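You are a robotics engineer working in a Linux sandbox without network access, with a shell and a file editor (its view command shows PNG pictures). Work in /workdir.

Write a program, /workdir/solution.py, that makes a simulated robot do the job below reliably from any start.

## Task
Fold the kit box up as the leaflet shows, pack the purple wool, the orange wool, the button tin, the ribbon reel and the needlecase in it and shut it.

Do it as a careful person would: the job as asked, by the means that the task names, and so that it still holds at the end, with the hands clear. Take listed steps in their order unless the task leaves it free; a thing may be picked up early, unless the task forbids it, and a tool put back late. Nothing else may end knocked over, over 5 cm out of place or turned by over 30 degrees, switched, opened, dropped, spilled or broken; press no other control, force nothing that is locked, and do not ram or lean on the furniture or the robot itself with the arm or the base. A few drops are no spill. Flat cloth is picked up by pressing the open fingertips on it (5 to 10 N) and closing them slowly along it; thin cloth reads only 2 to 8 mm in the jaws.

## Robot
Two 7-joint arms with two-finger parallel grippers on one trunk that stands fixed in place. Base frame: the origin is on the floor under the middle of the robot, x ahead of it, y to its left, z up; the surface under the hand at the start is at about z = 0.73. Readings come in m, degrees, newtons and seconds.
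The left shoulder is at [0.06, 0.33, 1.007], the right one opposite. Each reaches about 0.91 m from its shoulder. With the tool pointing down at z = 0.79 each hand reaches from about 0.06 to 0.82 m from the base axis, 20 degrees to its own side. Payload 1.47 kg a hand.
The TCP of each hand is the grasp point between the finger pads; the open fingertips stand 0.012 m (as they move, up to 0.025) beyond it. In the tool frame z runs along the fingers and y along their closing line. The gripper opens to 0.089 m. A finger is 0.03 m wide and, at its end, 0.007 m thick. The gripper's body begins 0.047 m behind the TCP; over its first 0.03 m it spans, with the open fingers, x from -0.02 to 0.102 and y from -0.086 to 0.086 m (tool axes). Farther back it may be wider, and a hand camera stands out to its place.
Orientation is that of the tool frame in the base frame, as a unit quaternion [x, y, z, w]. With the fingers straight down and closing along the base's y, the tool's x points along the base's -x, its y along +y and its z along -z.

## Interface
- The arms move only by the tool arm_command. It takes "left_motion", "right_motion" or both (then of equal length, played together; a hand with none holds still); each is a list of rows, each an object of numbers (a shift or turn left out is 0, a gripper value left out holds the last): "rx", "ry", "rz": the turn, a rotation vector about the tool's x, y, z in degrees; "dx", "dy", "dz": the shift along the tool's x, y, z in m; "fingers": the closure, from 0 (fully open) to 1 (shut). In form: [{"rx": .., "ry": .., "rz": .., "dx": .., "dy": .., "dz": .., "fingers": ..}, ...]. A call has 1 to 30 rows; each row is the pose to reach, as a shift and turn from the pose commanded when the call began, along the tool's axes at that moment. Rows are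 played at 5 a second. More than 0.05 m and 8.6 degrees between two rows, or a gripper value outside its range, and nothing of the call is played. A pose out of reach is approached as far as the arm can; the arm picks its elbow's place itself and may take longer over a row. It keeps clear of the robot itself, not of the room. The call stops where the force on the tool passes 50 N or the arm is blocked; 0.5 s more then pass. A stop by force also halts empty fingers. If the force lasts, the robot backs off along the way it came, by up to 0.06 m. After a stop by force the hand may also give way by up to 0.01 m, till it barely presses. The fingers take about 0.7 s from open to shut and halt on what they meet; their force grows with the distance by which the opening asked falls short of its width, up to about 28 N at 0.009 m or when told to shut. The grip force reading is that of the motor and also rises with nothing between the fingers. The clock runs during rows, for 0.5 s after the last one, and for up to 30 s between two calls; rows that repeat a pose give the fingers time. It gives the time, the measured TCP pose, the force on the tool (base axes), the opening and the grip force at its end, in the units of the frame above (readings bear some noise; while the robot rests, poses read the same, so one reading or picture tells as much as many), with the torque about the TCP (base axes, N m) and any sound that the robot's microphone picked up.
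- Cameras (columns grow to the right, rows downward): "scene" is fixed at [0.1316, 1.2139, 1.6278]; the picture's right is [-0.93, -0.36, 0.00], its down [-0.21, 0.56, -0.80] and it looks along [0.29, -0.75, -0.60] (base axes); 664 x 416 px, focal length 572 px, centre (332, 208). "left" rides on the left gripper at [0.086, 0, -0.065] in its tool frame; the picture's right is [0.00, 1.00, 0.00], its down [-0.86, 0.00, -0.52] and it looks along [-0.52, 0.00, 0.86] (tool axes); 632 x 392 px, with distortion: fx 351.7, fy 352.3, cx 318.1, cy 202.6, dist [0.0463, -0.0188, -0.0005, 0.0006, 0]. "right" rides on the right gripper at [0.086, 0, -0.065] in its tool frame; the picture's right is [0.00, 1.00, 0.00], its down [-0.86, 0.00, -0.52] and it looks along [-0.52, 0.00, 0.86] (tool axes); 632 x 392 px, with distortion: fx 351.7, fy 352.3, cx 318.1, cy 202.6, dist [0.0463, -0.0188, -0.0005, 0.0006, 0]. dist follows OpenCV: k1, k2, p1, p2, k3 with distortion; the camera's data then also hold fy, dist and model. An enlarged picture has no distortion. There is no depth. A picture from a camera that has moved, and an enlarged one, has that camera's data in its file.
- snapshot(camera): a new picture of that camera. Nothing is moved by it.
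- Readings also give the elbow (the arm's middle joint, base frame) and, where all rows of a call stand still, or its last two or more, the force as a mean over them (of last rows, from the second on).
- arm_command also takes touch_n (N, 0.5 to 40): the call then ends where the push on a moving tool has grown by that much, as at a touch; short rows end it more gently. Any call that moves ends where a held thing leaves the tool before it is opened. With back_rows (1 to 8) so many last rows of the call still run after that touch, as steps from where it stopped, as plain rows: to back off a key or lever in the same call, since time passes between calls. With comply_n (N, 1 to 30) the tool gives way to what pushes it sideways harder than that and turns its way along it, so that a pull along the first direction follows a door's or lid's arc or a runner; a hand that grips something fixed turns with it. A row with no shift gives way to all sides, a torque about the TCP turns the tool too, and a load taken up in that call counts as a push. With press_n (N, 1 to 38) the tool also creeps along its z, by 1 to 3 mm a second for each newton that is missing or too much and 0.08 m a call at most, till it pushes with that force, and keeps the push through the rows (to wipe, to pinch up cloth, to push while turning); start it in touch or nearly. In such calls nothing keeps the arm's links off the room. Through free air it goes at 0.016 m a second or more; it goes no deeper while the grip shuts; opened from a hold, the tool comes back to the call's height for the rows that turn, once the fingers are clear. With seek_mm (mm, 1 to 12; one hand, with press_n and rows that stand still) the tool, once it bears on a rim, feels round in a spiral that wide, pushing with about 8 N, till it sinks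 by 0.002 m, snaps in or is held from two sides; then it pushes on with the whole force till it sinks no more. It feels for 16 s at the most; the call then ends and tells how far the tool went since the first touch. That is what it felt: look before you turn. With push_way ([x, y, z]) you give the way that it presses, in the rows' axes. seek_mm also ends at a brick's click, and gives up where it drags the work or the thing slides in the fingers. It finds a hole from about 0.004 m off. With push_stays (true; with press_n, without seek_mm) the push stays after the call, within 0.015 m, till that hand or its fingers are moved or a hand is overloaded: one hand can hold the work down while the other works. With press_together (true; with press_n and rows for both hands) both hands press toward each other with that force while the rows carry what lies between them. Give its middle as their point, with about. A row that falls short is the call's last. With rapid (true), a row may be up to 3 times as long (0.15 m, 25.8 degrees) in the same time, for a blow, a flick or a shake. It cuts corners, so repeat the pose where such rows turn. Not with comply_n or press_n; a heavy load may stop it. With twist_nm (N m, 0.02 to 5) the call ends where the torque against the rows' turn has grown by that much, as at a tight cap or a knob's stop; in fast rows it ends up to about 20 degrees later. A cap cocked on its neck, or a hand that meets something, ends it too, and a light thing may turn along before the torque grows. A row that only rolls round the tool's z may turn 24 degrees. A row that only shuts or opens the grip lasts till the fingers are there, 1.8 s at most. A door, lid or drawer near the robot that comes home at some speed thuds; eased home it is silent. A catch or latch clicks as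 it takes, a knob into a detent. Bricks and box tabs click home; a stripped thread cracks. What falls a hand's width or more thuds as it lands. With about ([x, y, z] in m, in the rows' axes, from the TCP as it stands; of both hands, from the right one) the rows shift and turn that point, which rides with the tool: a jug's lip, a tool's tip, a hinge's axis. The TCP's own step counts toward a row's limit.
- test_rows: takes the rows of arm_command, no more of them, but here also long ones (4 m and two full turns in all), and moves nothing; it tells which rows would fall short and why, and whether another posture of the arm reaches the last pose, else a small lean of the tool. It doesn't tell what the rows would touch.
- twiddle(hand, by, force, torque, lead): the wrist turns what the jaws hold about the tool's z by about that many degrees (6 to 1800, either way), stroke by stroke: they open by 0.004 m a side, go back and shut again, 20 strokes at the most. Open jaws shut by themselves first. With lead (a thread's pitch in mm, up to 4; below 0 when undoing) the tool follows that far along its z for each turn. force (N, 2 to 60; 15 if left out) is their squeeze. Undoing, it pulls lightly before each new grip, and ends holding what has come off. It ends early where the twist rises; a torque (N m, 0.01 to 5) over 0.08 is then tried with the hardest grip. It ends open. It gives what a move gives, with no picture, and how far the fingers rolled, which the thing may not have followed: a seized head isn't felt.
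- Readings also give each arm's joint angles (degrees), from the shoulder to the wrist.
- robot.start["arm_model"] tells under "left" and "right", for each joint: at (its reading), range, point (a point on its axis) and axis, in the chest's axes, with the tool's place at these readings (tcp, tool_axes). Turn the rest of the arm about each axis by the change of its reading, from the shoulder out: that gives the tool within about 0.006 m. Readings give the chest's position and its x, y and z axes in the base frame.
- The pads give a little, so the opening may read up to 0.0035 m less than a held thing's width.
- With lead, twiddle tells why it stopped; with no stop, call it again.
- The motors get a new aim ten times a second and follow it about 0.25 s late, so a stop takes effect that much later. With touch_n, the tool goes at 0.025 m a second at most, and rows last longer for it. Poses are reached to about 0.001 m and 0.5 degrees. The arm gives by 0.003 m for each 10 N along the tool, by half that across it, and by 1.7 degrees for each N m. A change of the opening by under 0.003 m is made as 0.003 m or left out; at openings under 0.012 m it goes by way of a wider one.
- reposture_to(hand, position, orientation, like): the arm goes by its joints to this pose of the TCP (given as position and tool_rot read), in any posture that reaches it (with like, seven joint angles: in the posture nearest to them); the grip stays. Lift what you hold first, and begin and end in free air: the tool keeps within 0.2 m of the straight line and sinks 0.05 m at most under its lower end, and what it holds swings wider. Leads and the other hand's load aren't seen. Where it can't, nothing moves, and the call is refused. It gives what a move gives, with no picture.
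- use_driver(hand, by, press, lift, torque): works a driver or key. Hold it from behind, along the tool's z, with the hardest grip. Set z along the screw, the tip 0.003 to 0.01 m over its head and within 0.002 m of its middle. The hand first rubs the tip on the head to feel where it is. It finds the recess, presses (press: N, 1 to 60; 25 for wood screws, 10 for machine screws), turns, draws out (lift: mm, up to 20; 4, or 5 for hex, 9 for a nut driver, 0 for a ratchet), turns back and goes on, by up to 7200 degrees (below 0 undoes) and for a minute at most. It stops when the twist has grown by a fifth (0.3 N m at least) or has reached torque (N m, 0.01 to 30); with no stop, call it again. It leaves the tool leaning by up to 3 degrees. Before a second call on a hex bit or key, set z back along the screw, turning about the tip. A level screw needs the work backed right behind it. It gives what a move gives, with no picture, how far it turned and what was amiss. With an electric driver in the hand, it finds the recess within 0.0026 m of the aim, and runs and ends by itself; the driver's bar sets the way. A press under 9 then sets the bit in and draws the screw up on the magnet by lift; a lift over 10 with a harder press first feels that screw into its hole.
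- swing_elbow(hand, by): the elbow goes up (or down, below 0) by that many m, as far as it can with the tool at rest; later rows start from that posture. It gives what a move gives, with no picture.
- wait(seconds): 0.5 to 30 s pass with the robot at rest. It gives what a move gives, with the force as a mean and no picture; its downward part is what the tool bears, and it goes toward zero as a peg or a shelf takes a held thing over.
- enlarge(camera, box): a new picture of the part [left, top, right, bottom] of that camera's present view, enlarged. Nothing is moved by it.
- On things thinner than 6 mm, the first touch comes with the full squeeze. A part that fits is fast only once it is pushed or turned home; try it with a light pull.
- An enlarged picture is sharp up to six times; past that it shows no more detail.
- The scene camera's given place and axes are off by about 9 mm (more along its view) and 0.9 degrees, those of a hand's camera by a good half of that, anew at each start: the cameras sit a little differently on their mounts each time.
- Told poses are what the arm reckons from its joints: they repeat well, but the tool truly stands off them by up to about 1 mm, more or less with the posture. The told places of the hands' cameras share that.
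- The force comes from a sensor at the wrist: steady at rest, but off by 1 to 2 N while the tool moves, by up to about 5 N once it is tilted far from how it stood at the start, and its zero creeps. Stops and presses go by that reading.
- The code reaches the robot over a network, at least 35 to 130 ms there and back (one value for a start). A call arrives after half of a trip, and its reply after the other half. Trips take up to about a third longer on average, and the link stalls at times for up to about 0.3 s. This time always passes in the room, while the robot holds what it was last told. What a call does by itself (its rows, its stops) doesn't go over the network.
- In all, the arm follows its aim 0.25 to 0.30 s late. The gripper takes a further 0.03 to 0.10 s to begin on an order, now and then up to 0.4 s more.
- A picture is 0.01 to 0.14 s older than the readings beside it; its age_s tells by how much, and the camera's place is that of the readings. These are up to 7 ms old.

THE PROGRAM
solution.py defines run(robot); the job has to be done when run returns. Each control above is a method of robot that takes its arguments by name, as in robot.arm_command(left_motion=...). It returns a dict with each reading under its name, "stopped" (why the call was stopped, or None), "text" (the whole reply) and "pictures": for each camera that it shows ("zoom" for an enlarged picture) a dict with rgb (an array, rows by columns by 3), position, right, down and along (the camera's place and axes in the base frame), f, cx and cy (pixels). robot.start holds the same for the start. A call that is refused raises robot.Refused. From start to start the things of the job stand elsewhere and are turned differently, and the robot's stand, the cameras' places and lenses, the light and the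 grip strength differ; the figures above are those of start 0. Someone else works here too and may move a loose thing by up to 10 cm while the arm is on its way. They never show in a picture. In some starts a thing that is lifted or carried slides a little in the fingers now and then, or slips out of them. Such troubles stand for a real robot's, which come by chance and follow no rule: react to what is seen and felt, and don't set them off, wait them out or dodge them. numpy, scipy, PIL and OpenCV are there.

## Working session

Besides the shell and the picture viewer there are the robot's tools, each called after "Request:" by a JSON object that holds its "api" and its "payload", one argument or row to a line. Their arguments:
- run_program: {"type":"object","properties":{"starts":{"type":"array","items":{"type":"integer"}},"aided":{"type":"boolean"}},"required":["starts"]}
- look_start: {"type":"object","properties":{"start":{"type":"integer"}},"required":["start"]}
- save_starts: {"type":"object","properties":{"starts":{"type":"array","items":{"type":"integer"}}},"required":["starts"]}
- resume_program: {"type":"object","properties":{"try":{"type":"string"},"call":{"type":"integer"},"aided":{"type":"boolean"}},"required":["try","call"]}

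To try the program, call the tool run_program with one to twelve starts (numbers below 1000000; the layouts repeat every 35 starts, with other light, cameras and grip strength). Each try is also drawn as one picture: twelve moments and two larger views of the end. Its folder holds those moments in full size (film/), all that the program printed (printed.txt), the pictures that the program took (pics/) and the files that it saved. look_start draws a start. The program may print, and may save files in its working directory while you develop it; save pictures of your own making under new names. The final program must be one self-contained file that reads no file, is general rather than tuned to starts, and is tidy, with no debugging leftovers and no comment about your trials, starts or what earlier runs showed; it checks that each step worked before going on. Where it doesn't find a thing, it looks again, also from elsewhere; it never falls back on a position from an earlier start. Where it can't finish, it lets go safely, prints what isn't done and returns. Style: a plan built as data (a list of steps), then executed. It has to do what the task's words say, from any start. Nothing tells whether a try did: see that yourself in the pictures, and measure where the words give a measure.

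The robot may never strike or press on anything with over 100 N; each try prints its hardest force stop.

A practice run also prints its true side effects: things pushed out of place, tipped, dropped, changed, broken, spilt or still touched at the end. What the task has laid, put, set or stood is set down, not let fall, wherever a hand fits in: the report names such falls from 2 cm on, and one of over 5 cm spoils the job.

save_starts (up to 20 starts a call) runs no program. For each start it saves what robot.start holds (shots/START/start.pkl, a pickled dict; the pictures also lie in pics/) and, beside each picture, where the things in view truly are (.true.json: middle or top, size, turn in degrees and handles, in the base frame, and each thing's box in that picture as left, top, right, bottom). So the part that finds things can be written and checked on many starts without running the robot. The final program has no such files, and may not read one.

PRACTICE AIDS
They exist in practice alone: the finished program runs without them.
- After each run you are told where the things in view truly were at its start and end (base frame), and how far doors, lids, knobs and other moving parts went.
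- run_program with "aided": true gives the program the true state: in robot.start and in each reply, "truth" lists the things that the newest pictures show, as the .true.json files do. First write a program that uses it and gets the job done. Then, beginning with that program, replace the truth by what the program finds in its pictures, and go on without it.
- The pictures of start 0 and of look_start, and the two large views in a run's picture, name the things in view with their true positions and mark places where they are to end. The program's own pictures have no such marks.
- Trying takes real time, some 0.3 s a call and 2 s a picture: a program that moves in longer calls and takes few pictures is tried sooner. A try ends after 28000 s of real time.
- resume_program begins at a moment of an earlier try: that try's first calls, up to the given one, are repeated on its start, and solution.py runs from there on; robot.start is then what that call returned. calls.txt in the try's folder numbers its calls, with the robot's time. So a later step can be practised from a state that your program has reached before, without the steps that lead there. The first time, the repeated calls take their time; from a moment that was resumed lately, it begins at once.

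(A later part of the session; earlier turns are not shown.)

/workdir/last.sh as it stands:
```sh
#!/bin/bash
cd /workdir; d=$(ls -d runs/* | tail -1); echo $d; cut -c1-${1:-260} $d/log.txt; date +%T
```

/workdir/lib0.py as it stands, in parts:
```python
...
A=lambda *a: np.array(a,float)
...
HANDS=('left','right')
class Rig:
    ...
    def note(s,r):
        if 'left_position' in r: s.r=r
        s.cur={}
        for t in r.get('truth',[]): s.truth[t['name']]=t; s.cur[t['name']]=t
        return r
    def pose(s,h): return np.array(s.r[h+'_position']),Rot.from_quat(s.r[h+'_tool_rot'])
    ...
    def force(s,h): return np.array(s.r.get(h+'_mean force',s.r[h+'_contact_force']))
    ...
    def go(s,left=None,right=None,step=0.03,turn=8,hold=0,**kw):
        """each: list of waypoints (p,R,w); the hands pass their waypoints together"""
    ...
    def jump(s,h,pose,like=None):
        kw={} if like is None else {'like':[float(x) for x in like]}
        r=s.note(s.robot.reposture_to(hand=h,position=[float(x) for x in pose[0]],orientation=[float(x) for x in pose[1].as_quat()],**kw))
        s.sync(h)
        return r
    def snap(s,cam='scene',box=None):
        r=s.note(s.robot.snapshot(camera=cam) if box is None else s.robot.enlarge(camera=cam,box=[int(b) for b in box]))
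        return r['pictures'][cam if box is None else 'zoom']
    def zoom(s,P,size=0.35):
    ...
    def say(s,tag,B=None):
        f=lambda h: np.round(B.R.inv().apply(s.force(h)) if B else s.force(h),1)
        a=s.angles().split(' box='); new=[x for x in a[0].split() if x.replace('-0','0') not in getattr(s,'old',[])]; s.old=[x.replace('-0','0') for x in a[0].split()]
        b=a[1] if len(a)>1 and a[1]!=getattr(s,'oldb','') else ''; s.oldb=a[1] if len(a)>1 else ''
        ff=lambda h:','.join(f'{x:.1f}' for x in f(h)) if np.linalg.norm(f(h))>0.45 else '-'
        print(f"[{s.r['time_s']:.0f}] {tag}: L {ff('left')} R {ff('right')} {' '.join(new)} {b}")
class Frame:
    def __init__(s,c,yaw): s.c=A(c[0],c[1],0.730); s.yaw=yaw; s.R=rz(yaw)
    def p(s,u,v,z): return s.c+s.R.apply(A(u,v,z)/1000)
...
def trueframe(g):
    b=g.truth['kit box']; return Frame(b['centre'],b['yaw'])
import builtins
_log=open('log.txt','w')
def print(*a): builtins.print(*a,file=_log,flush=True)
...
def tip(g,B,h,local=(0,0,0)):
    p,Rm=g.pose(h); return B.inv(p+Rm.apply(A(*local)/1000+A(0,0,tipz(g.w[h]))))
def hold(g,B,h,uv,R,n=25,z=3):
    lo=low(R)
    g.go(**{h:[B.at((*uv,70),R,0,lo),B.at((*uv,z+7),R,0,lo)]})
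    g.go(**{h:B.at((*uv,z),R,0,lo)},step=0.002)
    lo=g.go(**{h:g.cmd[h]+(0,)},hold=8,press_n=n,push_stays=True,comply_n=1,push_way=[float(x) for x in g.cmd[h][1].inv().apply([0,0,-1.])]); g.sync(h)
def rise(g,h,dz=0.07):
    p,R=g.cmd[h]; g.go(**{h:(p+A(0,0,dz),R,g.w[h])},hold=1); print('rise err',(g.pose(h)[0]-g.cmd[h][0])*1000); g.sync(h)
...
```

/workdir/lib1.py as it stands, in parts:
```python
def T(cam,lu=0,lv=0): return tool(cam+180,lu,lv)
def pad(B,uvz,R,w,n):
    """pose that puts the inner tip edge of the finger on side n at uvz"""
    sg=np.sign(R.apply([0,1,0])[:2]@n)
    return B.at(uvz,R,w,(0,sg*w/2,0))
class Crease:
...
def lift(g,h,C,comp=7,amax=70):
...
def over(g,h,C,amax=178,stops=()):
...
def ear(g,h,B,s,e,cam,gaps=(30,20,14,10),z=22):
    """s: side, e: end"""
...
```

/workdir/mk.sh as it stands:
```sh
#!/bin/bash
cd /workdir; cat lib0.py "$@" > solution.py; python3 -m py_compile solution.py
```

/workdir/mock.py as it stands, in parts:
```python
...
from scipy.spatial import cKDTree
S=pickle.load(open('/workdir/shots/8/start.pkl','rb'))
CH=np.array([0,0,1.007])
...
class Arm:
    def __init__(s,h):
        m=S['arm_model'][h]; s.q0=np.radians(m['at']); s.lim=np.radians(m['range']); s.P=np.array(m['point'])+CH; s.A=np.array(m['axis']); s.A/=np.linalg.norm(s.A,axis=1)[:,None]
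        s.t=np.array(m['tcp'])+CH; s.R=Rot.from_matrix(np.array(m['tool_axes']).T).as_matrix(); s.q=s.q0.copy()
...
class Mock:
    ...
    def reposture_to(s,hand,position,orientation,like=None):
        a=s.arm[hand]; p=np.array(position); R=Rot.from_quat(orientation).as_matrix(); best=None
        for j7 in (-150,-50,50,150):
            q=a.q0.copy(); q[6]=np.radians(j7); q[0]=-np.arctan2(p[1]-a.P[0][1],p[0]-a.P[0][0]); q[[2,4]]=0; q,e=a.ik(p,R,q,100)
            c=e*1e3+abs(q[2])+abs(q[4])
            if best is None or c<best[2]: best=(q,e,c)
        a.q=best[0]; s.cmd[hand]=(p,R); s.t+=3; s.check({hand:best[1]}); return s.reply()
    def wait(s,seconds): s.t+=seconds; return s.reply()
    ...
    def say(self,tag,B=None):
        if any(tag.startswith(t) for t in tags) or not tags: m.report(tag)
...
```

Request:
{"api": "run_program", "payload": {
  "starts": [8],
  "aided": true
}}

```text
start 8: the program crashed; ended at 3 s after 1 calls; force stops 0; side effects: none; picture: runs/026_start8/film.png
truly, at the start (base frame, m): kit box middle [0.447, 0.132, 0.731], turned 24.0 degrees; purple wool middle [0.614, -0.101, 0.739], turned 137.0 degrees; kit box inside top [0.446, 0.134, 0.733], turned 24.0 degrees; orange wool middle [0.764, -0.165, 0.739], turned -13.0 degrees; button tin middle [0.55, -0.238, 0.739], turned 137.0 degrees; ribbon reel middle [0.687, -0.264, 0.738], turned 145.0 degrees; needlecase middle [0.83, -0.079, 0.738], turned 155.0 degrees; kit box front wall middle [0.488, 0.039, 0.731], turned to -0.0 degrees (shut 90.0, open 0.0); kit box wall top middle [0.499, 0.014, 0.731], turned to -0.0 degrees (shut 90.0, open 0.0); kit box left side middle [0.336, 0.083, 0.731], turned to 0.0 degrees (shut 90.0, open 0.0);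 kit box back wall middle [0.406, 0.225, 0.731], turned to -0.0 degrees (shut 90.0, open 0.0); kit box right side middle [0.558, 0.181, 0.731], turned to 0.0 degrees (shut 90.0, open 0.0); kit box inner wall middle [0.51, -0.011, 0.731], turned to -0.0 degrees (shut 90.0, open 0.0); kit box left front ear middle [0.377, -0.01, 0.731], turned to -0.0 degrees (shut 90.0, open 0.0); kit box right front ear middle [0.599, 0.087, 0.731], turned to -0.0 degrees (shut 90.0, open 0.0); kit box left back ear middle [0.296, 0.176, 0.731], turned to 0.0 degrees (shut 90.0, open 0.0)
truly, at the end (base frame, m): kit box middle [0.447, 0.132, 0.731], turned 24.0 degrees; purple wool middle [0.614, -0.101, 0.739], turned 137.0 degrees; kit box inside top [0.446, 0.134, 0.733], turned 24.0 degrees; orange wool middle [0.764, -0.165, 0.739], turned -13.0 degrees; button tin middle [0.55, -0.238, 0.739], turned 137.0 degrees; ribbon reel middle [0.687, -0.264, 0.738], turned 145.0 degrees; needlecase middle [0.83, -0.079, 0.738], turned 155.0 degrees; kit box left front ear middle [0.377, -0.01, 0.731], turned to -0.0 degrees (shut 90.0, open 0.0); kit box inner wall middle [0.51, -0.011, 0.731], turned to -0.0 degrees (shut 90.0, open 0.0); kit box front wall middle [0.488, 0.039, 0.731], turned to -0.0 degrees (shut 90.0, open 0.0); kit box wall top middle [0.499, 0.014, 0.731], turned to -0.0 degrees (shut 90.0, open 0.0); kit box left side middle [0.336, 0.083, 0.731], turned to 0.0 degrees (shut 90.0, open 0.0); kit box back wall middle [0.406, 0.225, 0.731], turned to -0.0 degrees (shut 90.0, open 0.0); kit box right side middle [0.558, 0.181, 0.731], turned to 0.0 degrees (shut 90.0, open 0.0); kit box right front ear middle [0.599, 0.087, 0.731], turned to -0.0 degrees (shut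 90.0, open 0.0); kit box left back ear middle [0.296, 0.176, 0.731], turned to 0.0 degrees (shut 90.0, open 0.0)
truly, parts that move: kit box front wall turns from 90 (shut) to 0 (open) degrees: -0 at the start, -0 to -0 on the way, -0 at the end; kit box wall top turns from 90 (shut) to 0 (open) degrees: -0 at the start, -0 to -0 on the way, -0 at the end; kit box left side turns from 90 (shut) to 0 (open) degrees: 0 at the start, 0 to 0 on the way, 0 at the end; kit box back wall turns from 90 (shut) to 0 (open) degrees: -0 at the start, -0 to -0 on the way, -0 at the end; kit box right side turns from 90 (shut) to 0 (open) degrees: 0 at the start, 0 to 0 on the way, 0 at the end; kit box inner wall turns from 90 (shut) to 0 (open) degrees: -0 at the start, -0 to -0 on the way, -0 at the end; kit box left front ear turns from 90 (shut) to 0 (open) degrees: -0 at the start, -0 to -0 on the way, -0 at the end; kit box right front ear turns from 90 (shut) to 0 (open) degrees: -0 at the start, -0 to -0 on the way, -0 at the end
Traceback (most recent call last):
  File "solution.py", line 180, in run
    g.go(right=[at(60),at(14)],hold=1)
    ~~~~^^^^^^^^^^^^^^^^^^^^^^^^^^^^^^
  File "solution.py", line 68, in go
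    return s.rows(out,**kw)
           ~~~~~~^^^^^^^^^^
  File "solution.py", line 49, in rows
    if e>0.04 or "out of reach" in r["text"] or "short" in r["text"]: print('SHORT',h,round(e,4),[l for l in r['text'].split('\n') if 'short' in l or 'reach' in l]); raise RuntimeError('short')
                                                                                                                                                                      ^^^^^^^^^^^^^^^^^^^^^^^^^^^
RuntimeError: short
```

```bash
cd /workdir; ./last.sh | grep -v left_; python3 mont.py -1 3 400 last9
```

```text
runs/026_start8
SHORT right 0.1635 ['right hand out of reach, approached as far as the arm can: row 10 (row 10: joint 7 at its end (1 is at the shoulder); short by 0.009 m and 9.0 degrees)']
11:20:39
/workdir/runs/026_start8 0
```

View /workdir/pics/m.png

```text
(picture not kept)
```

```bash
cd /workdir; tail -7 runs/024_start8/calls.txt | tr '\n' ';'; cat > e1.py <<'E'
def run(robot):
    g=Rig(robot); B=Frame((0.35,-0.25),0)
    R=T(0,0,-55)
    rise(g,'right',0.05)
    g.jump('right',pad(B,(0,0,120),R,45,A(0,-1)))
    for w in (45,20,75):
        at=lambda z: pad(B,(0,0,z),R,w,A(0,-1))
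        g.go(right=[at(60),at(14)],hold=1)
        for z in (4,1,-2,-5,-9):
            g.go(right=at(z),step=0.002,hold=2); print(w,z,np.round(g.force('right'),1),g.r['right_opening'],g.r['right_finger_force'],np.round(tip(g,B,'right',(0,w/2,0)),1))
            if z in (1,-9): g.snap('right',(140,180,500,391))
        g.go(right=at(30),hold=1); g.snap('right',(140,180,500,391)); g.say('t')
    B=trueframe(g)
    C=Crease(B,(0,-76.5),(0,-1),102,0)
    lift(g,'right',C,4.5,70); g.say('front rest',B)
    g.zoom(B.p(0,-50,30),0.45)
E
./mk.sh lib1.py e1.py; python3 mock.py 0.45 0.135 23
```

```text
51 97.7 s arm_command;52 98.9 s arm_command;53 101.7 s arm_command;54 101.7 s snapshot;55 101.8 s enlarge;56 101.8 s snapshot;57 101.8 s snapshot;t                      t=  15 gap  162 | l reach 455 j7  25 low 217 | r reach 444 j4  27 low  -7
t                      t=  25 gap  364 | l reach 455 j7  25 low 217 | r reach 295 j4  29 low  -6
t                      t=  35 gap  299 | l reach 455 j7  25 low 217 | r reach 283 j4  26 low -11
edge                   t=  41 gap    5 | l reach 455 j7  25 low 217 | r reach 480 j4  29 low  45
lifted                 t=  46 gap  -46 | l reach 455 j7  25 low 217 | r reach 504 j4  73 low  59
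front rest             t=  48 gap  -45 | l reach 455 j7  25 low 217 | r reach 500 j4  74 low 144
```

```bash
cd /workdir; cat >> lib1.py <<'E'
def s_sides(g):
    B=trueframe(g)
    g.jump('left',B.at((60,60,150),T(90),80))
    g.jump('right',B.at((0,-60,120),T(-90,0,-25),0))
    hold(g,B,'right',(0,-50),T(-90,0,-25),30); g.say('hold',B)
    for s in (1,-1):
        C=Crease(trueframe(g),(96.5*s,0),(s,0),48.5,90)
        lift(g,'left',C,6); over(g,'left',C,172)
def s_ears(g):
    B=trueframe(g)
    g.go(left=B.at((0,50,90),T(90,0,25),0))
    hold(g,B,'left',(0,50),T(90,0,25),30); g.say('hold',B)
    rise(g,'right',0.09)
    B=trueframe(g)
    ear(g,'right',B,1,-1,-90)
    ear(g,'right',B,-1,-1,-90)
def run(robot):
    g=Rig(robot); mock=type(robot).__name__=='Mock'
    for i,f in enumerate(STAGES):
        if mock or i>=FROM: print('==',f.__name__); f(g)
E
cat > e1.py <<'E'
def s_test(g):
    B=Frame((0.35,-0.25),0)
    R=T(0,0,-42)
    rise(g,'right',0.05)
    g.jump('right',pad(B,(0,0,120),R,45,A(0,-1)))
    for w in (45,20,75):
        at=lambda z: pad(B,(0,0,z),R,w,A(0,-1))
        g.go(right=[at(60),at(14)],hold=1)
        for z in (4,1,-2,-5,-9):
            g.go(right=at(z),step=0.002,hold=2); print(w,z,np.round(g.force('right'),1),g.r['right_opening'],g.r['right_finger_force'],np.round(tip(g,B,'right',(0,w/2,0)),1))
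            if z in (1,-9): g.snap('right',(140,180,500,391))
        g.go(right=at(30),hold=1); g.snap('right',(140,180,500,391)); g.say('t')
def s_front(g):
    B=trueframe(g)
    C=Crease(B,(0,-76.5),(0,-1),102,0)
    lift(g,'right',C,4.5,70); g.say('front rest',B)
STAGES=[s_sides,s_ears,s_test,s_front]; FROM=2
E
./mk.sh lib1.py e1.py; python3 mock.py 0.45 0.135 23 t front 'ear off' lifted
```

```text
lifted                 t=  21 gap    7 | l reach 454 j7  45 low  52 | r reach 485 j7  38 low  31
lifted                 t=  42 gap    7 | l reach 450 j7  13 low  56 | r reach 485 j4  75 low  31
ear off                t=  75 gap    7 | l reach 347 j7  16 low  31 | r reach 622 j2  58 low  31
ear off                t=  88 gap   74 | l reach 304 j4  33 low  31 | r reach 522 j4  40 low  61
t                      t= 103 gap   80 | l reach 304 j4  33 low  31 | r reach 421 j4  22 low  10
t                      t= 113 gap  387 | l reach 304 j4  33 low  31 | r reach 267 j4  24 low  11
t                      t= 124 gap  346 | l reach 304 j4  33 low  31 | r reach 260 j4  22 low   5
lifted                 t= 134 gap   47 | l reach 304 j4  33 low  31 | r reach 504 j4  28 low  52
front rest             t= 137 gap   60 | l reach 304 j4  33 low  31 | r reach 500 j4  74 low 144
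```

Request:
{"api": "resume_program", "payload": {
  "try": "024_start8",
  "call": 53,
  "aided": true
}}

```text
start 8: the program ran to its end; ended at 150 s after 37 calls; force stops 0; side effects: kit box is still touched; picture: runs/027_start8/film.png
truly, at the start (base frame, m): kit box middle [0.447, 0.132, 0.731], turned 24.0 degrees; purple wool middle [0.614, -0.101, 0.739], turned 137.0 degrees; kit box inside top [0.446, 0.134, 0.733], turned 24.0 degrees; orange wool middle [0.764, -0.165, 0.739], turned -13.0 degrees; button tin middle [0.55, -0.238, 0.739], turned 137.0 degrees; ribbon reel middle [0.687, -0.264, 0.738], turned 145.0 degrees; needlecase middle [0.83, -0.079, 0.738], turned 155.0 degrees; kit box front wall middle [0.488, 0.039, 0.731], turned to -0.0 degrees (shut 90.0, open 0.0); kit box wall top middle [0.499, 0.014, 0.731], turned to -0.0 degrees (shut 90.0, open 0.0); kit box left side middle [0.336, 0.083, 0.731], turned to 0.0 degrees (shut 90.0, open 0.0); kit box back wall middle [0.406, 0.225, 0.731], turned to -0.0 degrees (shut 90.0, open 0.0); kit box right side middle [0.558, 0.181, 0.731], turned to 0.0 degrees (shut 90.0, open 0.0); kit box inner wall middle [0.51, -0.011, 0.731], turned to -0.0 degrees (shut 90.0, open 0.0); kit box left front ear middle [0.377, -0.01, 0.731], turned to -0.0 degrees (shut 90.0, open 0.0); kit box right front ear middle [0.599, 0.087, 0.731], turned to -0.0 degrees (shut 90.0, open 0.0); kit box left back ear middle [0.296, 0.176, 0.731], turned to 0.0 degrees (shut 90.0, open 0.0)
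truly, at the end (base frame, m): kit box middle [0.45, 0.135, 0.731], turned 23.0 degrees; purple wool middle [0.614, -0.101, 0.739], turned 137.0 degrees; kit box inside top [0.449, 0.137, 0.733], turned 23.0 degrees; orange wool middle [0.764, -0.165, 0.739], turned -13.0 degrees; ribbon reel middle [0.687, -0.264, 0.738], turned 145.0 degrees; needlecase middle [0.83, -0.079, 0.738], turned 155.0 degrees; kit box back wall middle [0.41, 0.228, 0.732], turned to 0.4 degrees (shut 90.0, open 0.0); kit box inner wall middle [0.509, -0.003, 0.763], turned to 0.3 degrees (shut 90.0, open 0.0); kit box wall top middle [0.499, 0.02, 0.752], turned to 0.1 degrees (shut 90.0, open 0.0); kit box front wall middle [0.489, 0.044, 0.741], turned to 23.1 degrees (shut 90.0, open 0.0); kit box right side middle [0.545, 0.176, 0.755], turned to 74.5 degrees (shut 90.0, open 0.0); kit box left side middle [0.355, 0.094, 0.755], turned to 73.5 degrees (shut 90.0, open 0.0); kit box right back ear middle [0.51, 0.27, 0.753], turned to -11.6 degrees (shut 90.0, open 0.0); kit box left back ear middle [0.31, 0.184, 0.753], turned to -14.1 degrees (shut 90.0, open 0.0); kit box right front ear middle [0.553, 0.089, 0.763], turned to 70.8 degrees (shut 90.0, open 0.0); kit box left front ear middle [0.409, 0.039, 0.763], turned to 92.7 degrees (shut 90.0, open 0.0)
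truly, parts that move: kit box front wall turns from 90 (shut) to 0 (open) degrees: -0 at the start, -0 to 55.2 on the way, 23.1 at the end; kit box wall top turns from 90 (shut) to 0 (open) degrees: -0 at the start, -0 to 14.6 on the way, 0.1 at the end; kit box left side turns from 90 (shut) to 0 (open) degrees: 0 at the start, 0 to 92.3 on the way, 73.5 at the end; kit box back wall turns from 90 (shut) to 0 (open) degrees: -0 at the start, -0 to 0.4 on the way, 0.4 at the end; kit box right side turns from 90 (shut) to 0 (open) degrees: 0 at the start, 0 to 84.3 on the way, 74.5 at the end; kit box inner wall turns from 90 (shut) to 0 (open) degrees: -0 at the start, -0 to 13.4 on the way, 0.3 at the end; kit box left front ear turns from 90 (shut) to 0 (open) degrees: -0 at the start, -14.3 to 169.4 on the way, 92.7 at the end; kit box right front ear turns from 90 (shut) to 0 (open) degrees: -0 at the start, -0 to 77.4 on the way, 70.8 at the end
```

```bash
cd /workdir; ./last.sh | grep -v left_; python3 mont.py -1 3 400 last9
```

```text
runs/027_start8
== s_test
rise err [-0.3  0.  -0.7]
45 4 [-0.3  0.1 -0. ] 0.0444 0.1 [0.2 1.1 4.1]
45 1 [-1.3 -2.2  5.1] 0.0448 0.1 [ 0.  -1.2  1.5]
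45 -2 [-0.2 -2.9  5.3] 0.0451 0.1 [ 0.3 -0.5 -0.9]
45 -5 [-0.  -2.4  4.1] 0.0455 0.2 [ 0.2 -1.1 -4.2]
45 -9 [-0.6 -2.2  4. ] 0.0459 0.5 [ 0.2 -0.5 -8.5]
[116] t: L -2.3,1.3,29.1 R - BW=0 FW=-0 LBE=-14 LFE=93 LS=74 L=-0 RBE=-12 RFE=71 RS=81 WT=1 [0.45, 0.135, 0.731] 23.0 tilt 0
20 4 [-0.4  0.1 -0. ] 0.0204 0.1 [-0.5  0.6  4.3]
20 1 [-2.9 -3.   6.8] 0.0204 0.1 [ 0.1 -0.4  2.9]
20 -2 [-1.3 -3.9  6.8] 0.0207 0.1 [ 1.1 -1.1 -0.7]
20 -5 [-0.2 -3.1  5.3] 0.0211 0.0 [ 0.9 -1.3 -3.8]
20 -9 [-0.  -2.6  4.4] 0.0218 0.1 [ 0.6 -1.  -7.7]
[126] t: L -2.2,1.2,29.0 R -0.4,0.0,-0.3  
75 4 [-0.5  0.   0.6] 0.0751 0.0 [0.3 0.3 4.2]
75 1 [-0.6 -2.   3.9] 0.0755 1.3 [-0. -1.  2.]
75 -2 [ 0.4 -1.6  3.5] 0.0755 0.9 [ 0.4 -0.4 -1. ]
75 -5 [ 0.1 -2.   3.4] 0.0759 1.0 [ 0.1 -0.8 -3.4]
75 -9 [ 0.2 -1.5  3.2] 0.0762 1.1 [ 0.2 -0.7 -8.6]
[137] t: L -2.2,1.3,29.3 R -  
== s_front
table 0.1
[143] edge: L -1.3,1.8,29.1 R -1.0,-4.8,4.3 IW=1 RS=80 
[148] lifted: L -1.3,1.8,28.9 R -1.9,-3.9,5.5 FW=55 IW=13 RFE=77 RS=75 WT=15 
[150] front rest: L -1.3,2.2,29.3 R -0.5,0.2,0.0 FW=23 IW=0 RFE=71 RS=74 WT=0 
11:23:35
/workdir/runs/027_start8 9
```

View /workdir/pics/m.png

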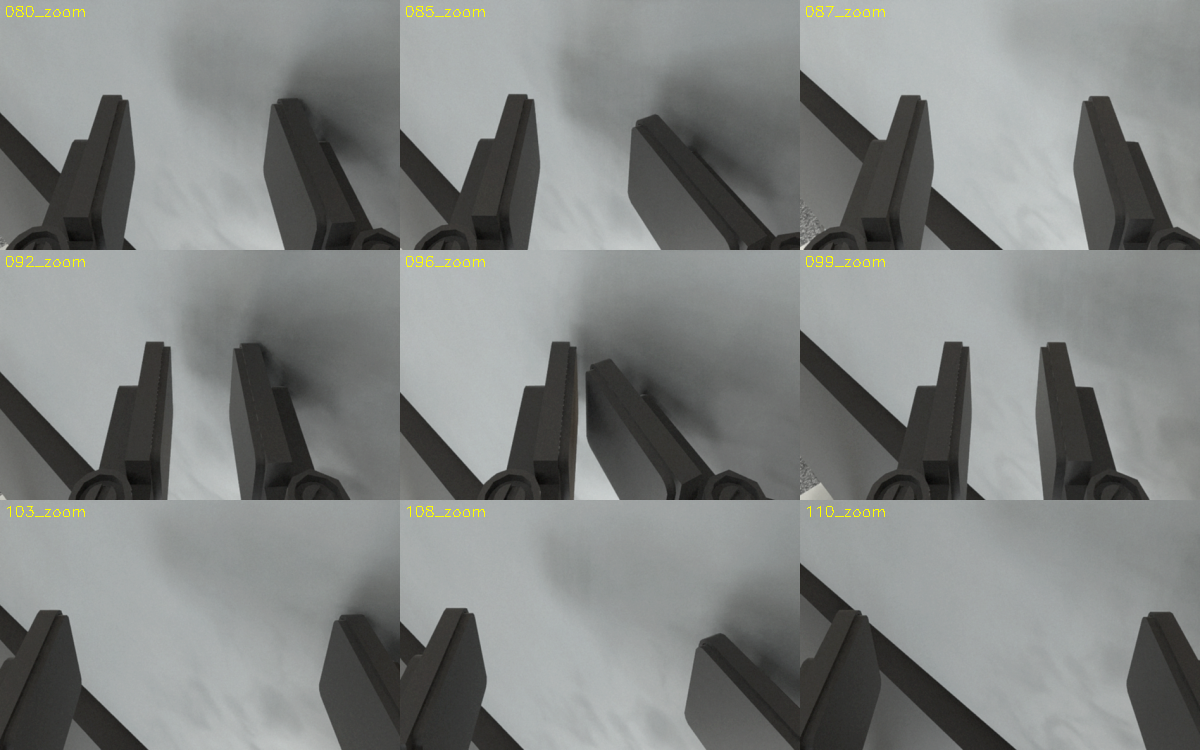

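```bash
cd /workdir; cat >> lib1.py <<'E'
def precrease(g,h,B):
    C=Crease(B,(0,-76.5),(0,-1),102,0)
    def top(phi,rho=38):
        t=np.radians(phi); return (-2-rho*np.sin(t)+2*np.cos(t),52+rho*np.cos(t)+2*np.sin(t))
    g.go(**{h:[C.at(107,70,40),C.at(107,8,40)]}); g.say('under',B)
    g.go(**{h:[C.at(95,10,40),C.at(80,45,40),C.at(55,70,40),C.at(25,84,40),C.at(*top(0),40)]},step=0.01,hold=1); g.say('90',B)
    for seg in ((15,30,45),(60,75)):
        g.go(**{h:[C.at(*top(p),40) for p in seg]},hold=1); g.say(f'pre {seg[-1]}',B)
    g.snap(h)
    g.go(**{h:[C.at(*top(p),40) for p in (60,45,30,15)]+[C.at(20,90,40),C.at(70,80,40)]},step=0.012); g.say('pre off',B)
def roll(g,h,B):
    C=Crease(B,(0,-76.5),(0,-1),102,0)
    def top(phi,rho=38):
        t=np.radians(phi); return (-4-rho*np.sin(t)+3*np.cos(t),52+rho*np.cos(t)+3*np.sin(t))
    def at(phi,lean,w=None,rho=38,back=1.5):
        r,z=top(phi,rho)
        if w is None: w=(back-r)/np.cos(np.radians(lean))
        return C.at(r,z,w,lean,-1)
    g.go(**{h:[C.at(80,80,50,45,-1),C.at(80,62,50,45,-1)]}); g.say('roll start',B)
    g.go(**{h:[C.at(50,76,50,45,-1),C.at(20,86,50,45,-1),at(20,45,50),at(45,45,55),at(70,42,58)]},step=0.012,hold=1); g.say('roll 70',B)
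    for phi,lean in ((90,33),(110,24),(130,16),(150,8),(165,3)):
        g.go(**{h:[at(phi,lean,rho=36)]},step=0.006,turn=4,hold=1); g.say(f'roll {phi} {g.r[h+"_opening"]*1000:.1f}/{g.w[h]*1000:.1f} {g.r[h+"_finger_force"]}',B)
        if phi in(110,165): g.snap(h)
    r=g.go(**{h:[B.at((0,-73.2,14),T(0),0)]},step=0.003,hold=5); g.say(f'squeeze {g.r[h+"_opening"]*1000:.1f} {g.r[h+"_finger_force"]}',B); print([l for l in r['text'].split('\n') if 'sound' in l or 'click' in l])
    g.go(**{h:[B.at((0,-73.2,14),T(0),40),B.at((0,-73.2,110),T(0),40)]},hold=1); g.say('roll off',B)
    g.snap(h); g.zoom(B.p(0,-50,30),0.35)
E
cat > e1.py <<'E'
def s_front(g):
    B=trueframe(g)
    C=Crease(B,(0,-76.5),(0,-1),102,0)
    g.jump('right',C.at(110,100))
    lift(g,'right',C,4.5,70); g.say('front rest',B)
def s_roll(g):
    precrease(g,'right',trueframe(g))
    roll(g,'right',trueframe(g))
STAGES=[s_sides,s_ears,s_front,s_roll]; FROM=3
E
./mk.sh lib1.py e1.py; python3 mock.py 0.45 0.135 23 front pre roll sq; tail -1 runs/027_start8/calls.txt
```

```text
front rest             t= 103 gap    7 | l reach 454 j7  13 low  31 | r reach 622 j7  38 low  31
pre 45                 t= 110 gap   24 | l reach 304 j4  33 low  31 | r reach 524 j4  72 low  72
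pre 75                 t= 111 gap    9 | l reach 304 j4  33 low  31 | r reach 526 j2  84 low 128
pre off                t= 114 gap   24 | l reach 304 j4  33 low  31 | r reach 524 j4  76 low 144
roll start             t= 116 gap  145 | l reach 304 j4  33 low  31 | r reach 485 j4  71 low  41
roll 70                t= 119 gap   74 | l reach 304 j4  33 low  31 | r reach 482 j4  73 low  46
roll 90 49.5/49.5 0    t= 121 gap   67 | l reach 304 j4  33 low  31 | r reach 481 j4  73 low  54
roll 110 44.2/44.2 0   t= 122 gap   62 | l reach 304 j4  33 low  31 | r reach 482 j4  74 low  63
roll 130 36.4/36.4 0   t= 124 gap   61 | l reach 304 j4  33 low  31 | r reach 486 j4  74 low  69
roll 150 26.4/26.4 0   t= 125 gap   66 | l reach 304 j4  33 low  31 | r reach 493 j4  76 low  75
roll 165 17.7/17.7 0   t= 126 gap   67 | l reach 304 j4  33 low  31 | r reach 498 j4  78 low  80
squeeze 0.0 0          t= 128 gap   66 | l reach 304 j4  33 low  31 | r reach 502 j4  79 low  78
roll off               t= 130 gap   56 | l reach 304 j4  33 low  31 | r reach 512 j4  79 low  78
90 150.0 s arm_command
```

Request:
{"api": "resume_program", "payload": {
  "try": "027_start8",
  "call": 90,
  "aided": true
}}

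```text
start 8: the program crashed; ended at 158 s after 4 calls; force stops 0; side effects: kit box is still touched; kit box inner is still touched; picture: runs/028_start8/film.png
truly, at the start (base frame, m): kit box middle [0.447, 0.132, 0.731], turned 24.0 degrees; purple wool middle [0.614, -0.101, 0.739], turned 137.0 degrees; kit box inside top [0.446, 0.134, 0.733], turned 24.0 degrees; orange wool middle [0.764, -0.165, 0.739], turned -13.0 degrees; button tin middle [0.55, -0.238, 0.739], turned 137.0 degrees; ribbon reel middle [0.687, -0.264, 0.738], turned 145.0 degrees; needlecase middle [0.83, -0.079, 0.738], turned 155.0 degrees; kit box front wall middle [0.488, 0.039, 0.731], turned to -0.0 degrees (shut 90.0, open 0.0); kit box wall top middle [0.499, 0.014, 0.731], turned to -0.0 degrees (shut 90.0, open 0.0); kit box left side middle [0.336, 0.083, 0.731], turned to 0.0 degrees (shut 90.0, open 0.0); kit box back wall middle [0.406, 0.225, 0.731], turned to -0.0 degrees (shut 90.0, open 0.0); kit box right side middle [0.558, 0.181, 0.731], turned to 0.0 degrees (shut 90.0, open 0.0); kit box inner wall middle [0.51, -0.011, 0.731], turned to -0.0 degrees (shut 90.0, open 0.0); kit box left front ear middle [0.377, -0.01, 0.731], turned to -0.0 degrees (shut 90.0, open 0.0); kit box right front ear middle [0.599, 0.087, 0.731], turned to -0.0 degrees (shut 90.0, open 0.0); kit box left back ear middle [0.296, 0.176, 0.731], turned to 0.0 degrees (shut 90.0, open 0.0)
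truly, at the end (base frame, m): kit box middle [0.45, 0.135, 0.731], turned 23.0 degrees; purple wool middle [0.614, -0.101, 0.739], turned 137.0 degrees; kit box inside top [0.449, 0.137, 0.733], turned 23.0 degrees; orange wool middle [0.764, -0.165, 0.739], turned -13.0 degrees; ribbon reel middle [0.687, -0.264, 0.738], turned 145.0 degrees; needlecase middle [0.83, -0.079, 0.738], turned 155.0 degrees; kit box inner wall middle [0.472, 0.085, 0.803], turned to 9.8 degrees (shut 90.0, open 0.0); kit box back wall middle [0.41, 0.228, 0.732], turned to 0.4 degrees (shut 90.0, open 0.0); kit box wall top middle [0.479, 0.068, 0.783], turned to 35.2 degrees (shut 90.0, open 0.0); kit box front wall middle [0.48, 0.065, 0.756], turned to 90.6 degrees (shut 90.0, open 0.0); kit box left front ear middle [0.408, 0.043, 0.763], turned to 99.2 degrees (shut 90.0, open 0.0); kit box right front ear middle [0.547, 0.103, 0.763], turned to 99.3 degrees (shut 90.0, open 0.0); kit box right side middle [0.545, 0.177, 0.755], turned to 73.7 degrees (shut 90.0, open 0.0); kit box left side middle [0.355, 0.094, 0.755], turned to 73.8 degrees (shut 90.0, open 0.0); kit box right back ear middle [0.51, 0.271, 0.753], turned to -11.6 degrees (shut 90.0, open 0.0); kit box left back ear middle [0.31, 0.184, 0.753], turned to -14.1 degrees (shut 90.0, open 0.0)
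truly, parts that move: kit box front wall turns from 90 (shut) to 0 (open) degrees: -0 at the start, -0 to 90.6 on the way, 90.6 at the end; kit box wall top turns from 90 (shut) to 0 (open) degrees: -0 at the start, -0.5 to 39.1 on the way, 35.2 at the end; kit box left side turns from 90 (shut) to 0 (open) degrees: 0 at the start, 0 to 73.8 on the way, 73.8 at the end; kit box back wall turns from 90 (shut) to 0 (open) degrees: -0 at the start, -0 to 0.4 on the way, 0.4 at the end; kit box right side turns from 90 (shut) to 0 (open) degrees: 0 at the start, 0 to 80.6 on the way, 73.7 at the end; kit box inner wall turns from 90 (shut) to 0 (open) degrees: -0 at the start, -0 to 13.4 on the way, 9.8 at the end; kit box left front ear turns from 90 (shut) to 0 (open) degrees: -0 at the start, -0 to 99.2 on the way, 99.2 at the end; kit box right front ear turns from 90 (shut) to 0 (open) degrees: -0 at the start, -0 to 99.3 on the way, 99.3 at the end
Traceback (most recent call last):
  File "solution.py", line 194, in run
    if mock or i>=FROM: print('==',f.__name__); f(g)
                                                ~^^^
  File "solution.py", line 227, in s_roll
    precrease(g,'right',trueframe(g))
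    ~~~~~~~~~^^^^^^^^^^^^^^^^^^^^^^^^
  File "solution.py", line 202, in precrease
    g.go(**{h:[C.at(*top(p),40) for p in seg]},hold=1); g.say(f'pre {seg[-1]}',B)
    ~~~~^^^^^^^^^^^^^^^^^^^^^^^^^^^^^^^^^^^^^^^^^^^^^^
  File "solution.py", line 68, in go
    return s.rows(out,**kw)
           ~~~~~~^^^^^^^^^^
  File "solution.py", line 49, in rows
    if e>0.04 or "out of reach" in r["text"] or "short" in r["text"]: print('SHORT',h,round(e,4),[l for l in r['text'].split('\n') if 'short' in l or 'reach' in l]); raise RuntimeError('short')
                                                                                                                                                                      ^^^^^^^^^^^^^^^^^^^^^^^^^^^
RuntimeError: short
```

```bash
cd /workdir; ./last.sh | grep -v left_; python3 mont.py -1 3 500 last6
```

```text
runs/028_start8
== s_roll
[152] under: L -1.5,1.6,29.3 R 0.4,0.3,1.0 BW=0 FW=5 IW=0 LBE=-14 LFE=93 LS=74 RBE=-12 RFE=71 RS=74 WT=-0 [0.45, 0.135, 0.731] 23.0 tilt 0
[156] 90: L -1.1,2.3,29.2 R 0.8,-1.5,1.9 FW=65 IW=12 RFE=80 RS=72 WT=39 
[157] pre 45: L -1.0,2.4,29.0 R -0.8,-0.9,2.9 FW=88 IW=10 LFE=95 RFE=96 RS=73 WT=36 
SHORT right 0.0186 ['right hand out of reach, approached as far as the arm can: row 1 (row 1: joint 1 at its end (1 is at the shoulder); short by 0.007 m and 0.0 degrees)']
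11:27:34
/workdir/runs/028_start8 0
```

View /workdir/pics/m.png

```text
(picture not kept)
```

```bash
cd /workdir; python3 - <<'E'
import pickle
S=pickle.load(open('shots/8/start.pkl','rb')); print(S['arm_model']['right']['axis'], S['arm_model']['right']['at'])
s=open('mock.py').read()
s=s.replace("q[0]=-np.arctan2(p[1]-a.P[0][1],p[0]-a.P[0][0])","q[0]=a.A[0][2]*np.arctan2(p[1]-a.P[0][1],p[0]-a.P[0][0])")
open('mock.py','w').write(s)
s=open('lib0.py').read()
s=s.replace("        kw={} if like is None else","        sg=1 if h=='right' else -1\n        if like is None: like=[sg*np.degrees(np.arctan2(pose[0][1]+sg*0.33,pose[0][0]-0.06)),20,0,85,0,60,0]\n        kw={} if like is None else")
s=s.replace("""{' '.join(new)} {b}")""","""{' '.join(new)} {b}")
        builtins.print(tag,*[np.round(s.r[h+'_joint angles']).astype(int) for h in HANDS],file=_jlog,flush=True)""")
s=s.replace("_log=open('log.txt','w')","_log=open('log.txt','w'); _jlog=open('joints.txt','w')")
open('lib0.py','w').write(s)
s=open('lib1.py').read()
s=s.replace("g.go(**{h:[C.at(107,70,40),C.at(107,8,40)]}); g.say('under',B)","g.jump(h,C.at(107,90,60,30)); g.go(**{h:[C.at(107,15,60,30)]}); g.say('under',B)")
s=s.replace("[C.at(95,10,40),C.at(80,45,40),C.at(55,70,40),C.at(25,84,40),C.at(*top(0),40)]","[C.at(88,22,60,30),C.at(72,50,55,30),C.at(50,70,50,25),C.at(25,84,45,15),C.at(*top(0),40)]")
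s=s.replace("""    for i,f in enumerate(STAGES):
        if mock or i>=FROM: print('==',f.__name__); f(g)""","""    try:
        for i,f in enumerate(STAGES):
            if mock or i>=FROM: print('==',f.__name__); f(g)
    except Exception:
        import traceback; print(traceback.format_exc()[-600:])
        if mock: raise
        g.snap('left'); g.snap('right'); g.snap('scene')""")
open('lib1.py','w').write(s)
E
./mk.sh lib1.py e1.py; python3 mock.py 0.45 0.135 23 front pre  sq
```

```text
[[0.0, 0.0, 1.0], [-0.9976, -0.0698, 0.0], [0.0412, -0.5892, 0.8069], [-0.4737, 0.6995, 0.535], [0.7101, 0.6627, -0.2377], [-0.6823, 0.7311, 0.0002], [0.0, 0.0003, -1.0]] [94.0, -36.21, -64.93, 123.58, -33.41, 76.23, -136.97]
front rest             t= 103 gap    7 | l reach 454 j7  13 low  31 | r reach 622 j7  38 low  31
pre 45                 t= 112 gap   24 | l reach 304 j4  33 low  31 | r reach 524 j4  71 low  47
pre 75                 t= 113 gap    9 | l reach 304 j4  33 low  31 | r reach 526 j2  84 low 128
pre off                t= 116 gap   24 | l reach 304 j4  33 low  31 | r reach 524 j4  76 low 144
squeeze 0.0 0          t= 131 gap   61 | l reach 304 j4  33 low  31 | r reach 502 j4  71 low  41
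end                    t= 133 gap   56 | l reach 304 j4  33 low  31 | r reach 512 j4  79 low  78
```

Request:
{"api": "resume_program", "payload": {
  "try": "027_start8",
  "call": 90,
  "aided": true
}}

```text
start 8: the program ran to its end; ended at 185 s after 21 calls; force stops 3, the hardest at 56 N; side effects: kit box is still touched; picture: runs/029_start8/film.png
truly, at the start (base frame, m): kit box middle [0.447, 0.132, 0.731], turned 24.0 degrees; purple wool middle [0.614, -0.101, 0.739], turned 137.0 degrees; kit box inside top [0.446, 0.134, 0.733], turned 24.0 degrees; orange wool middle [0.764, -0.165, 0.739], turned -13.0 degrees; button tin middle [0.55, -0.238, 0.739], turned 137.0 degrees; ribbon reel middle [0.687, -0.264, 0.738], turned 145.0 degrees; needlecase middle [0.83, -0.079, 0.738], turned 155.0 degrees; kit box front wall middle [0.488, 0.039, 0.731], turned to -0.0 degrees (shut 90.0, open 0.0); kit box wall top middle [0.499, 0.014, 0.731], turned to -0.0 degrees (shut 90.0, open 0.0); kit box left side middle [0.336, 0.083, 0.731], turned to 0.0 degrees (shut 90.0, open 0.0); kit box back wall middle [0.406, 0.225, 0.731], turned to -0.0 degrees (shut 90.0, open 0.0); kit box right side middle [0.558, 0.181, 0.731], turned to 0.0 degrees (shut 90.0, open 0.0); kit box inner wall middle [0.51, -0.011, 0.731], turned to -0.0 degrees (shut 90.0, open 0.0); kit box left front ear middle [0.377, -0.01, 0.731], turned to -0.0 degrees (shut 90.0, open 0.0); kit box right front ear middle [0.599, 0.087, 0.731], turned to -0.0 degrees (shut 90.0, open 0.0); kit box left back ear middle [0.296, 0.176, 0.731], turned to 0.0 degrees (shut 90.0, open 0.0)
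truly, at the end (base frame, m): kit box middle [0.452, 0.137, 0.731], turned 24.0 degrees; purple wool middle [0.614, -0.101, 0.739], turned 137.0 degrees; kit box inside top [0.452, 0.139, 0.733], turned 24.0 degrees; orange wool middle [0.764, -0.165, 0.739], turned -13.0 degrees; ribbon reel middle [0.687, -0.264, 0.738], turned 145.0 degrees; needlecase middle [0.83, -0.079, 0.738], turned 155.0 degrees; kit box back wall middle [0.411, 0.23, 0.731], turned to 0.0 degrees (shut 90.0, open 0.0); kit box inner wall middle [0.494, 0.044, 0.803], turned to 15.1 degrees (shut 90.0, open 0.0); kit box wall top middle [0.495, 0.042, 0.776], turned to 25.2 degrees (shut 90.0, open 0.0); kit box right side middle [0.545, 0.178, 0.756], turned to 79.6 degrees (shut 90.0, open 0.0); kit box front wall middle [0.489, 0.055, 0.752], turned to 55.7 degrees (shut 90.0, open 0.0); kit box left side middle [0.36, 0.097, 0.756], turned to 79.2 degrees (shut 90.0, open 0.0); kit box right back ear middle [0.509, 0.272, 0.755], turned to -11.6 degrees (shut 90.0, open 0.0); kit box left back ear middle [0.313, 0.185, 0.754], turned to -14.0 degrees (shut 90.0, open 0.0); kit box left front ear middle [0.415, 0.042, 0.761], turned to 92.8 degrees (shut 90.0, open 0.0); kit box right front ear middle [0.55, 0.095, 0.761], turned to 80.6 degrees (shut 90.0, open 0.0)
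truly, parts that move: kit box front wall turns from 90 (shut) to 0 (open) degrees: -0 at the start, -0 to 99.3 on the way, 55.7 at the end; kit box wall top turns from 90 (shut) to 0 (open) degrees: -0 at the start, -0 to 50.9 on the way, 25.2 at the end; kit box left side turns from 90 (shut) to 0 (open) degrees: 0 at the start, 0 to 79.2 on the way, 79.2 at the end; kit box back wall turns from 90 (shut) to 0 (open) degrees: -0 at the start, -0 to 0.5 on the way, 0 at the end; kit box right side turns from 90 (shut) to 0 (open) degrees: 0 at the start, 0 to 79.6 on the way, 79.6 at the end; kit box inner wall turns from 90 (shut) to 0 (open) degrees: -0 at the start, -0 to 30.6 on the way, 15.1 at the end; kit box left front ear turns from 90 (shut) to 0 (open) degrees: -0 at the start, -0 to 131.7 on the way, 92.8 at the end; kit box right front ear turns from 90 (shut) to 0 (open) degrees: -0 at the start, -0 to 133.8 on the way, 80.6 at the end
```

```bash
cd /workdir; ./last.sh | grep -v left_; python3 mont.py -1 3 500 last6
```

```text
runs/029_start8
== s_roll
[155] under: L -1.5,1.7,29.8 R - BW=0 FW=23 IW=0 LBE=-14 LFE=93 LS=74 RBE=-12 RFE=71 RS=74 WT=0 [0.45, 0.135, 0.731] 23.0 tilt 0
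[160] 90: L -1.5,1.6,31.5 R 0.7,-1.4,0.8 FW=86 IW=4 RFE=88 RS=72 WT=5 
[161] pre 45: L -1.1,1.5,31.2 R -0.8,-2.1,4.9 FW=97 IW=13 LFE=119 LS=72 RFE=116 WT=17 
[162] pre 75: L 0.8,5.1,28.5 R -5.6,-11.5,18.3 FW=99 IW=12 LFE=130 RFE=126 RS=71 WT=31 
[166] pre off: L -1.5,2.1,31.2 R - FW=51 IW=1 LFE=93 RFE=73 RS=70 WT=12 
[168] roll start: L -1.4,2.3,31.1 R -0.5,0.2,-0.2 FW=43 IW=0 RFE=71 WT=10 
[172] roll 70: L -1.3,2.2,30.9 R -1.2,-1.6,4.6 FW=98 IW=13 LFE=122 RFE=119 RS=71 WT=42 
[173] roll 90 51.1/49.5 4.2: L -0.8,2.1,30.7 R -3.6,-1.3,11.4 IW=15 LFE=128 LS=74 RFE=127 RS=74 WT=51 
[174] roll 110 47.4/44.2 7.6: L -0.0,1.7,29.6 R -11.0,-3.8,26.7 IW=22 LFE=130 LS=75 RFE=130 RS=75 WT=50 
[176] roll 130 41.1/36.4 12.1: L 0.8,1.9,28.8 R -18.4,-3.5,40.8 IW=31 LFE=132 LS=76 L=-0 RFE=134 WT=46 
STOP stopped in row 4 (right hand): the force on the tool passed its limit at 54 N (the readings are from after the stop); the commanded pose is now the measured one
[177] roll 150 28.9/26.4 3.3: L -1.2,1.7,6.7 R 1.0,-4.1,5.1 IW=28 LFE=129 LS=74 RFE=133 RS=76 WT=44 [0.452, 0.137, 0.731] 24.0 tilt 0
STOP stopped in row 7 (right hand): the force on the tool passed its limit at 56 N (the readings are from after the stop); the commanded pose is now the measured one
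[179] roll 165 18.1/17.7 0.4: L -0.5,0.4,3.3 R -2.2,-1.3,5.2 FW=97 LFE=127 LS=76 RFE=128 RS=75 WT=45 
STOP stopped in row 15 (right hand): the force on the tool passed its limit at 54 N (the readings are from after the stop); the commanded pose is now the measured one
[182] squeeze 2.2 0.9: L -0.3,-0.3,3.4 R -1.4,-2.7,4.8 FW=96 LFE=122 LS=77 RFE=122 RS=77 WT=47 
[]
[185] roll off: L -0.9,-0.3,4.2 R - FW=56 IW=15 LFE=93 LS=79 RFE=81 RS=80 WT=25 
11:30:08
/workdir/runs/029_start8 6
```

View /workdir/pics/m.png

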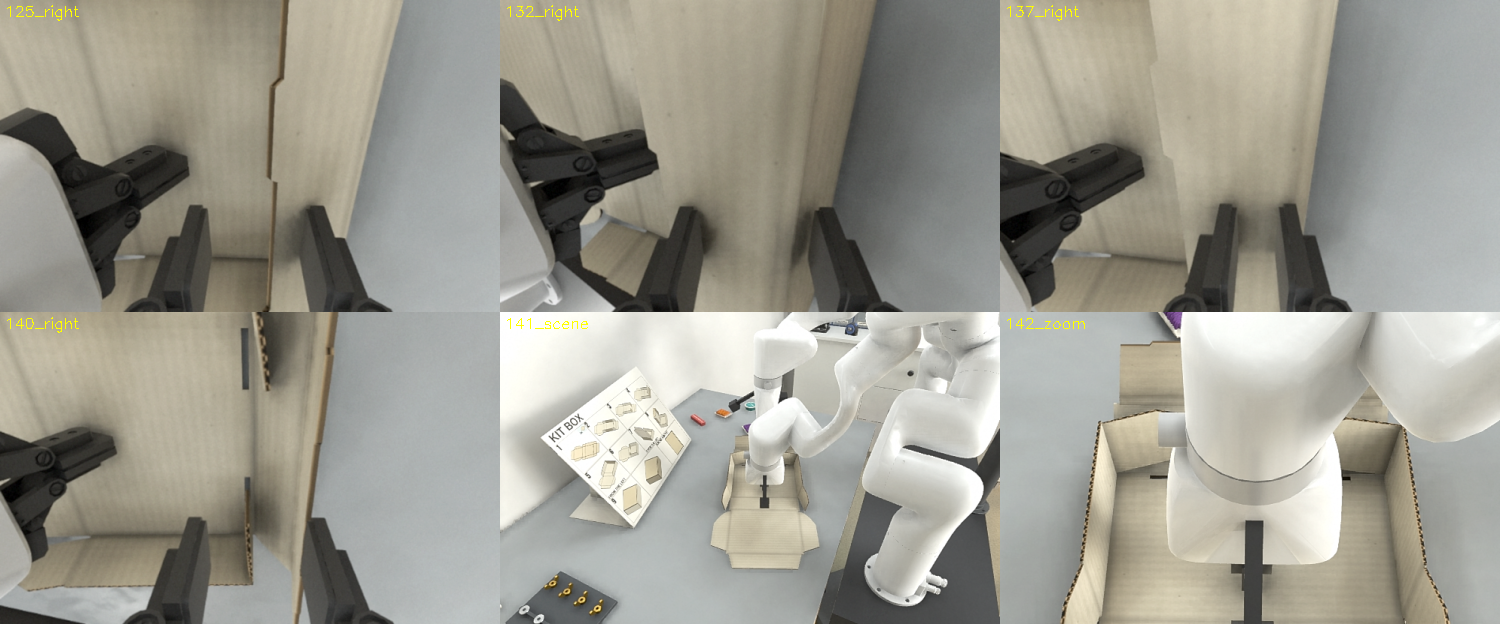

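```bash
cd /workdir; cat > e1.py <<'E'
def s_t(g):
    B=trueframe(g); h='left'
    g.jump('left',B.at((60,60,150),T(90),80))
    g.jump('right',B.at((0,-60,120),T(-90,0,-25),0))
    hold(g,B,'right',(0,-50),T(-90,0,-25),35); g.say('hold',B)
    C=Crease(trueframe(g),(96.5,0),(1,0),48.5,90)
    lift(g,'left',C,6); over(g,'left',C,138)
    def arc(a,rho=39):
        t=np.radians(a); return C.at(rho*np.cos(t)+1.5*np.sin(t),1.5+rho*np.sin(t)-1.5*np.cos(t))
    def cyc(a,wait=0,n=1):
        g.go(left=[C.at(30,75),C.at(30,35)])
        for i in range(n):
            g.go(left=[arc(x) for x in np.linspace(70,a,10)],hold=2); g.say(f'at {a}',B)
            if wait: g.note(g.robot.wait(seconds=wait)); g.say('waited',B)
            g.go(left=[arc(x) for x in np.linspace(a,70,10)]+[C.at(30,35)],hold=1); g.say('   rest',B)
    cyc(136); cyc(136,20); cyc(136,0,3); cyc(170); cyc(185); cyc(200)
    g.snap('left')
    g.go(left=[C.at(30,35),C.at(45,35),C.at(45,75)])
STAGES=[s_t]; FROM=0
E
./mk.sh lib1.py e1.py; python3 mock.py 0.45 0.135 23 xx
```

```text
end                    t= 109 gap    7 | l reach 454 j7  37 low  45 | r reach 488 j7  38 low  31
```

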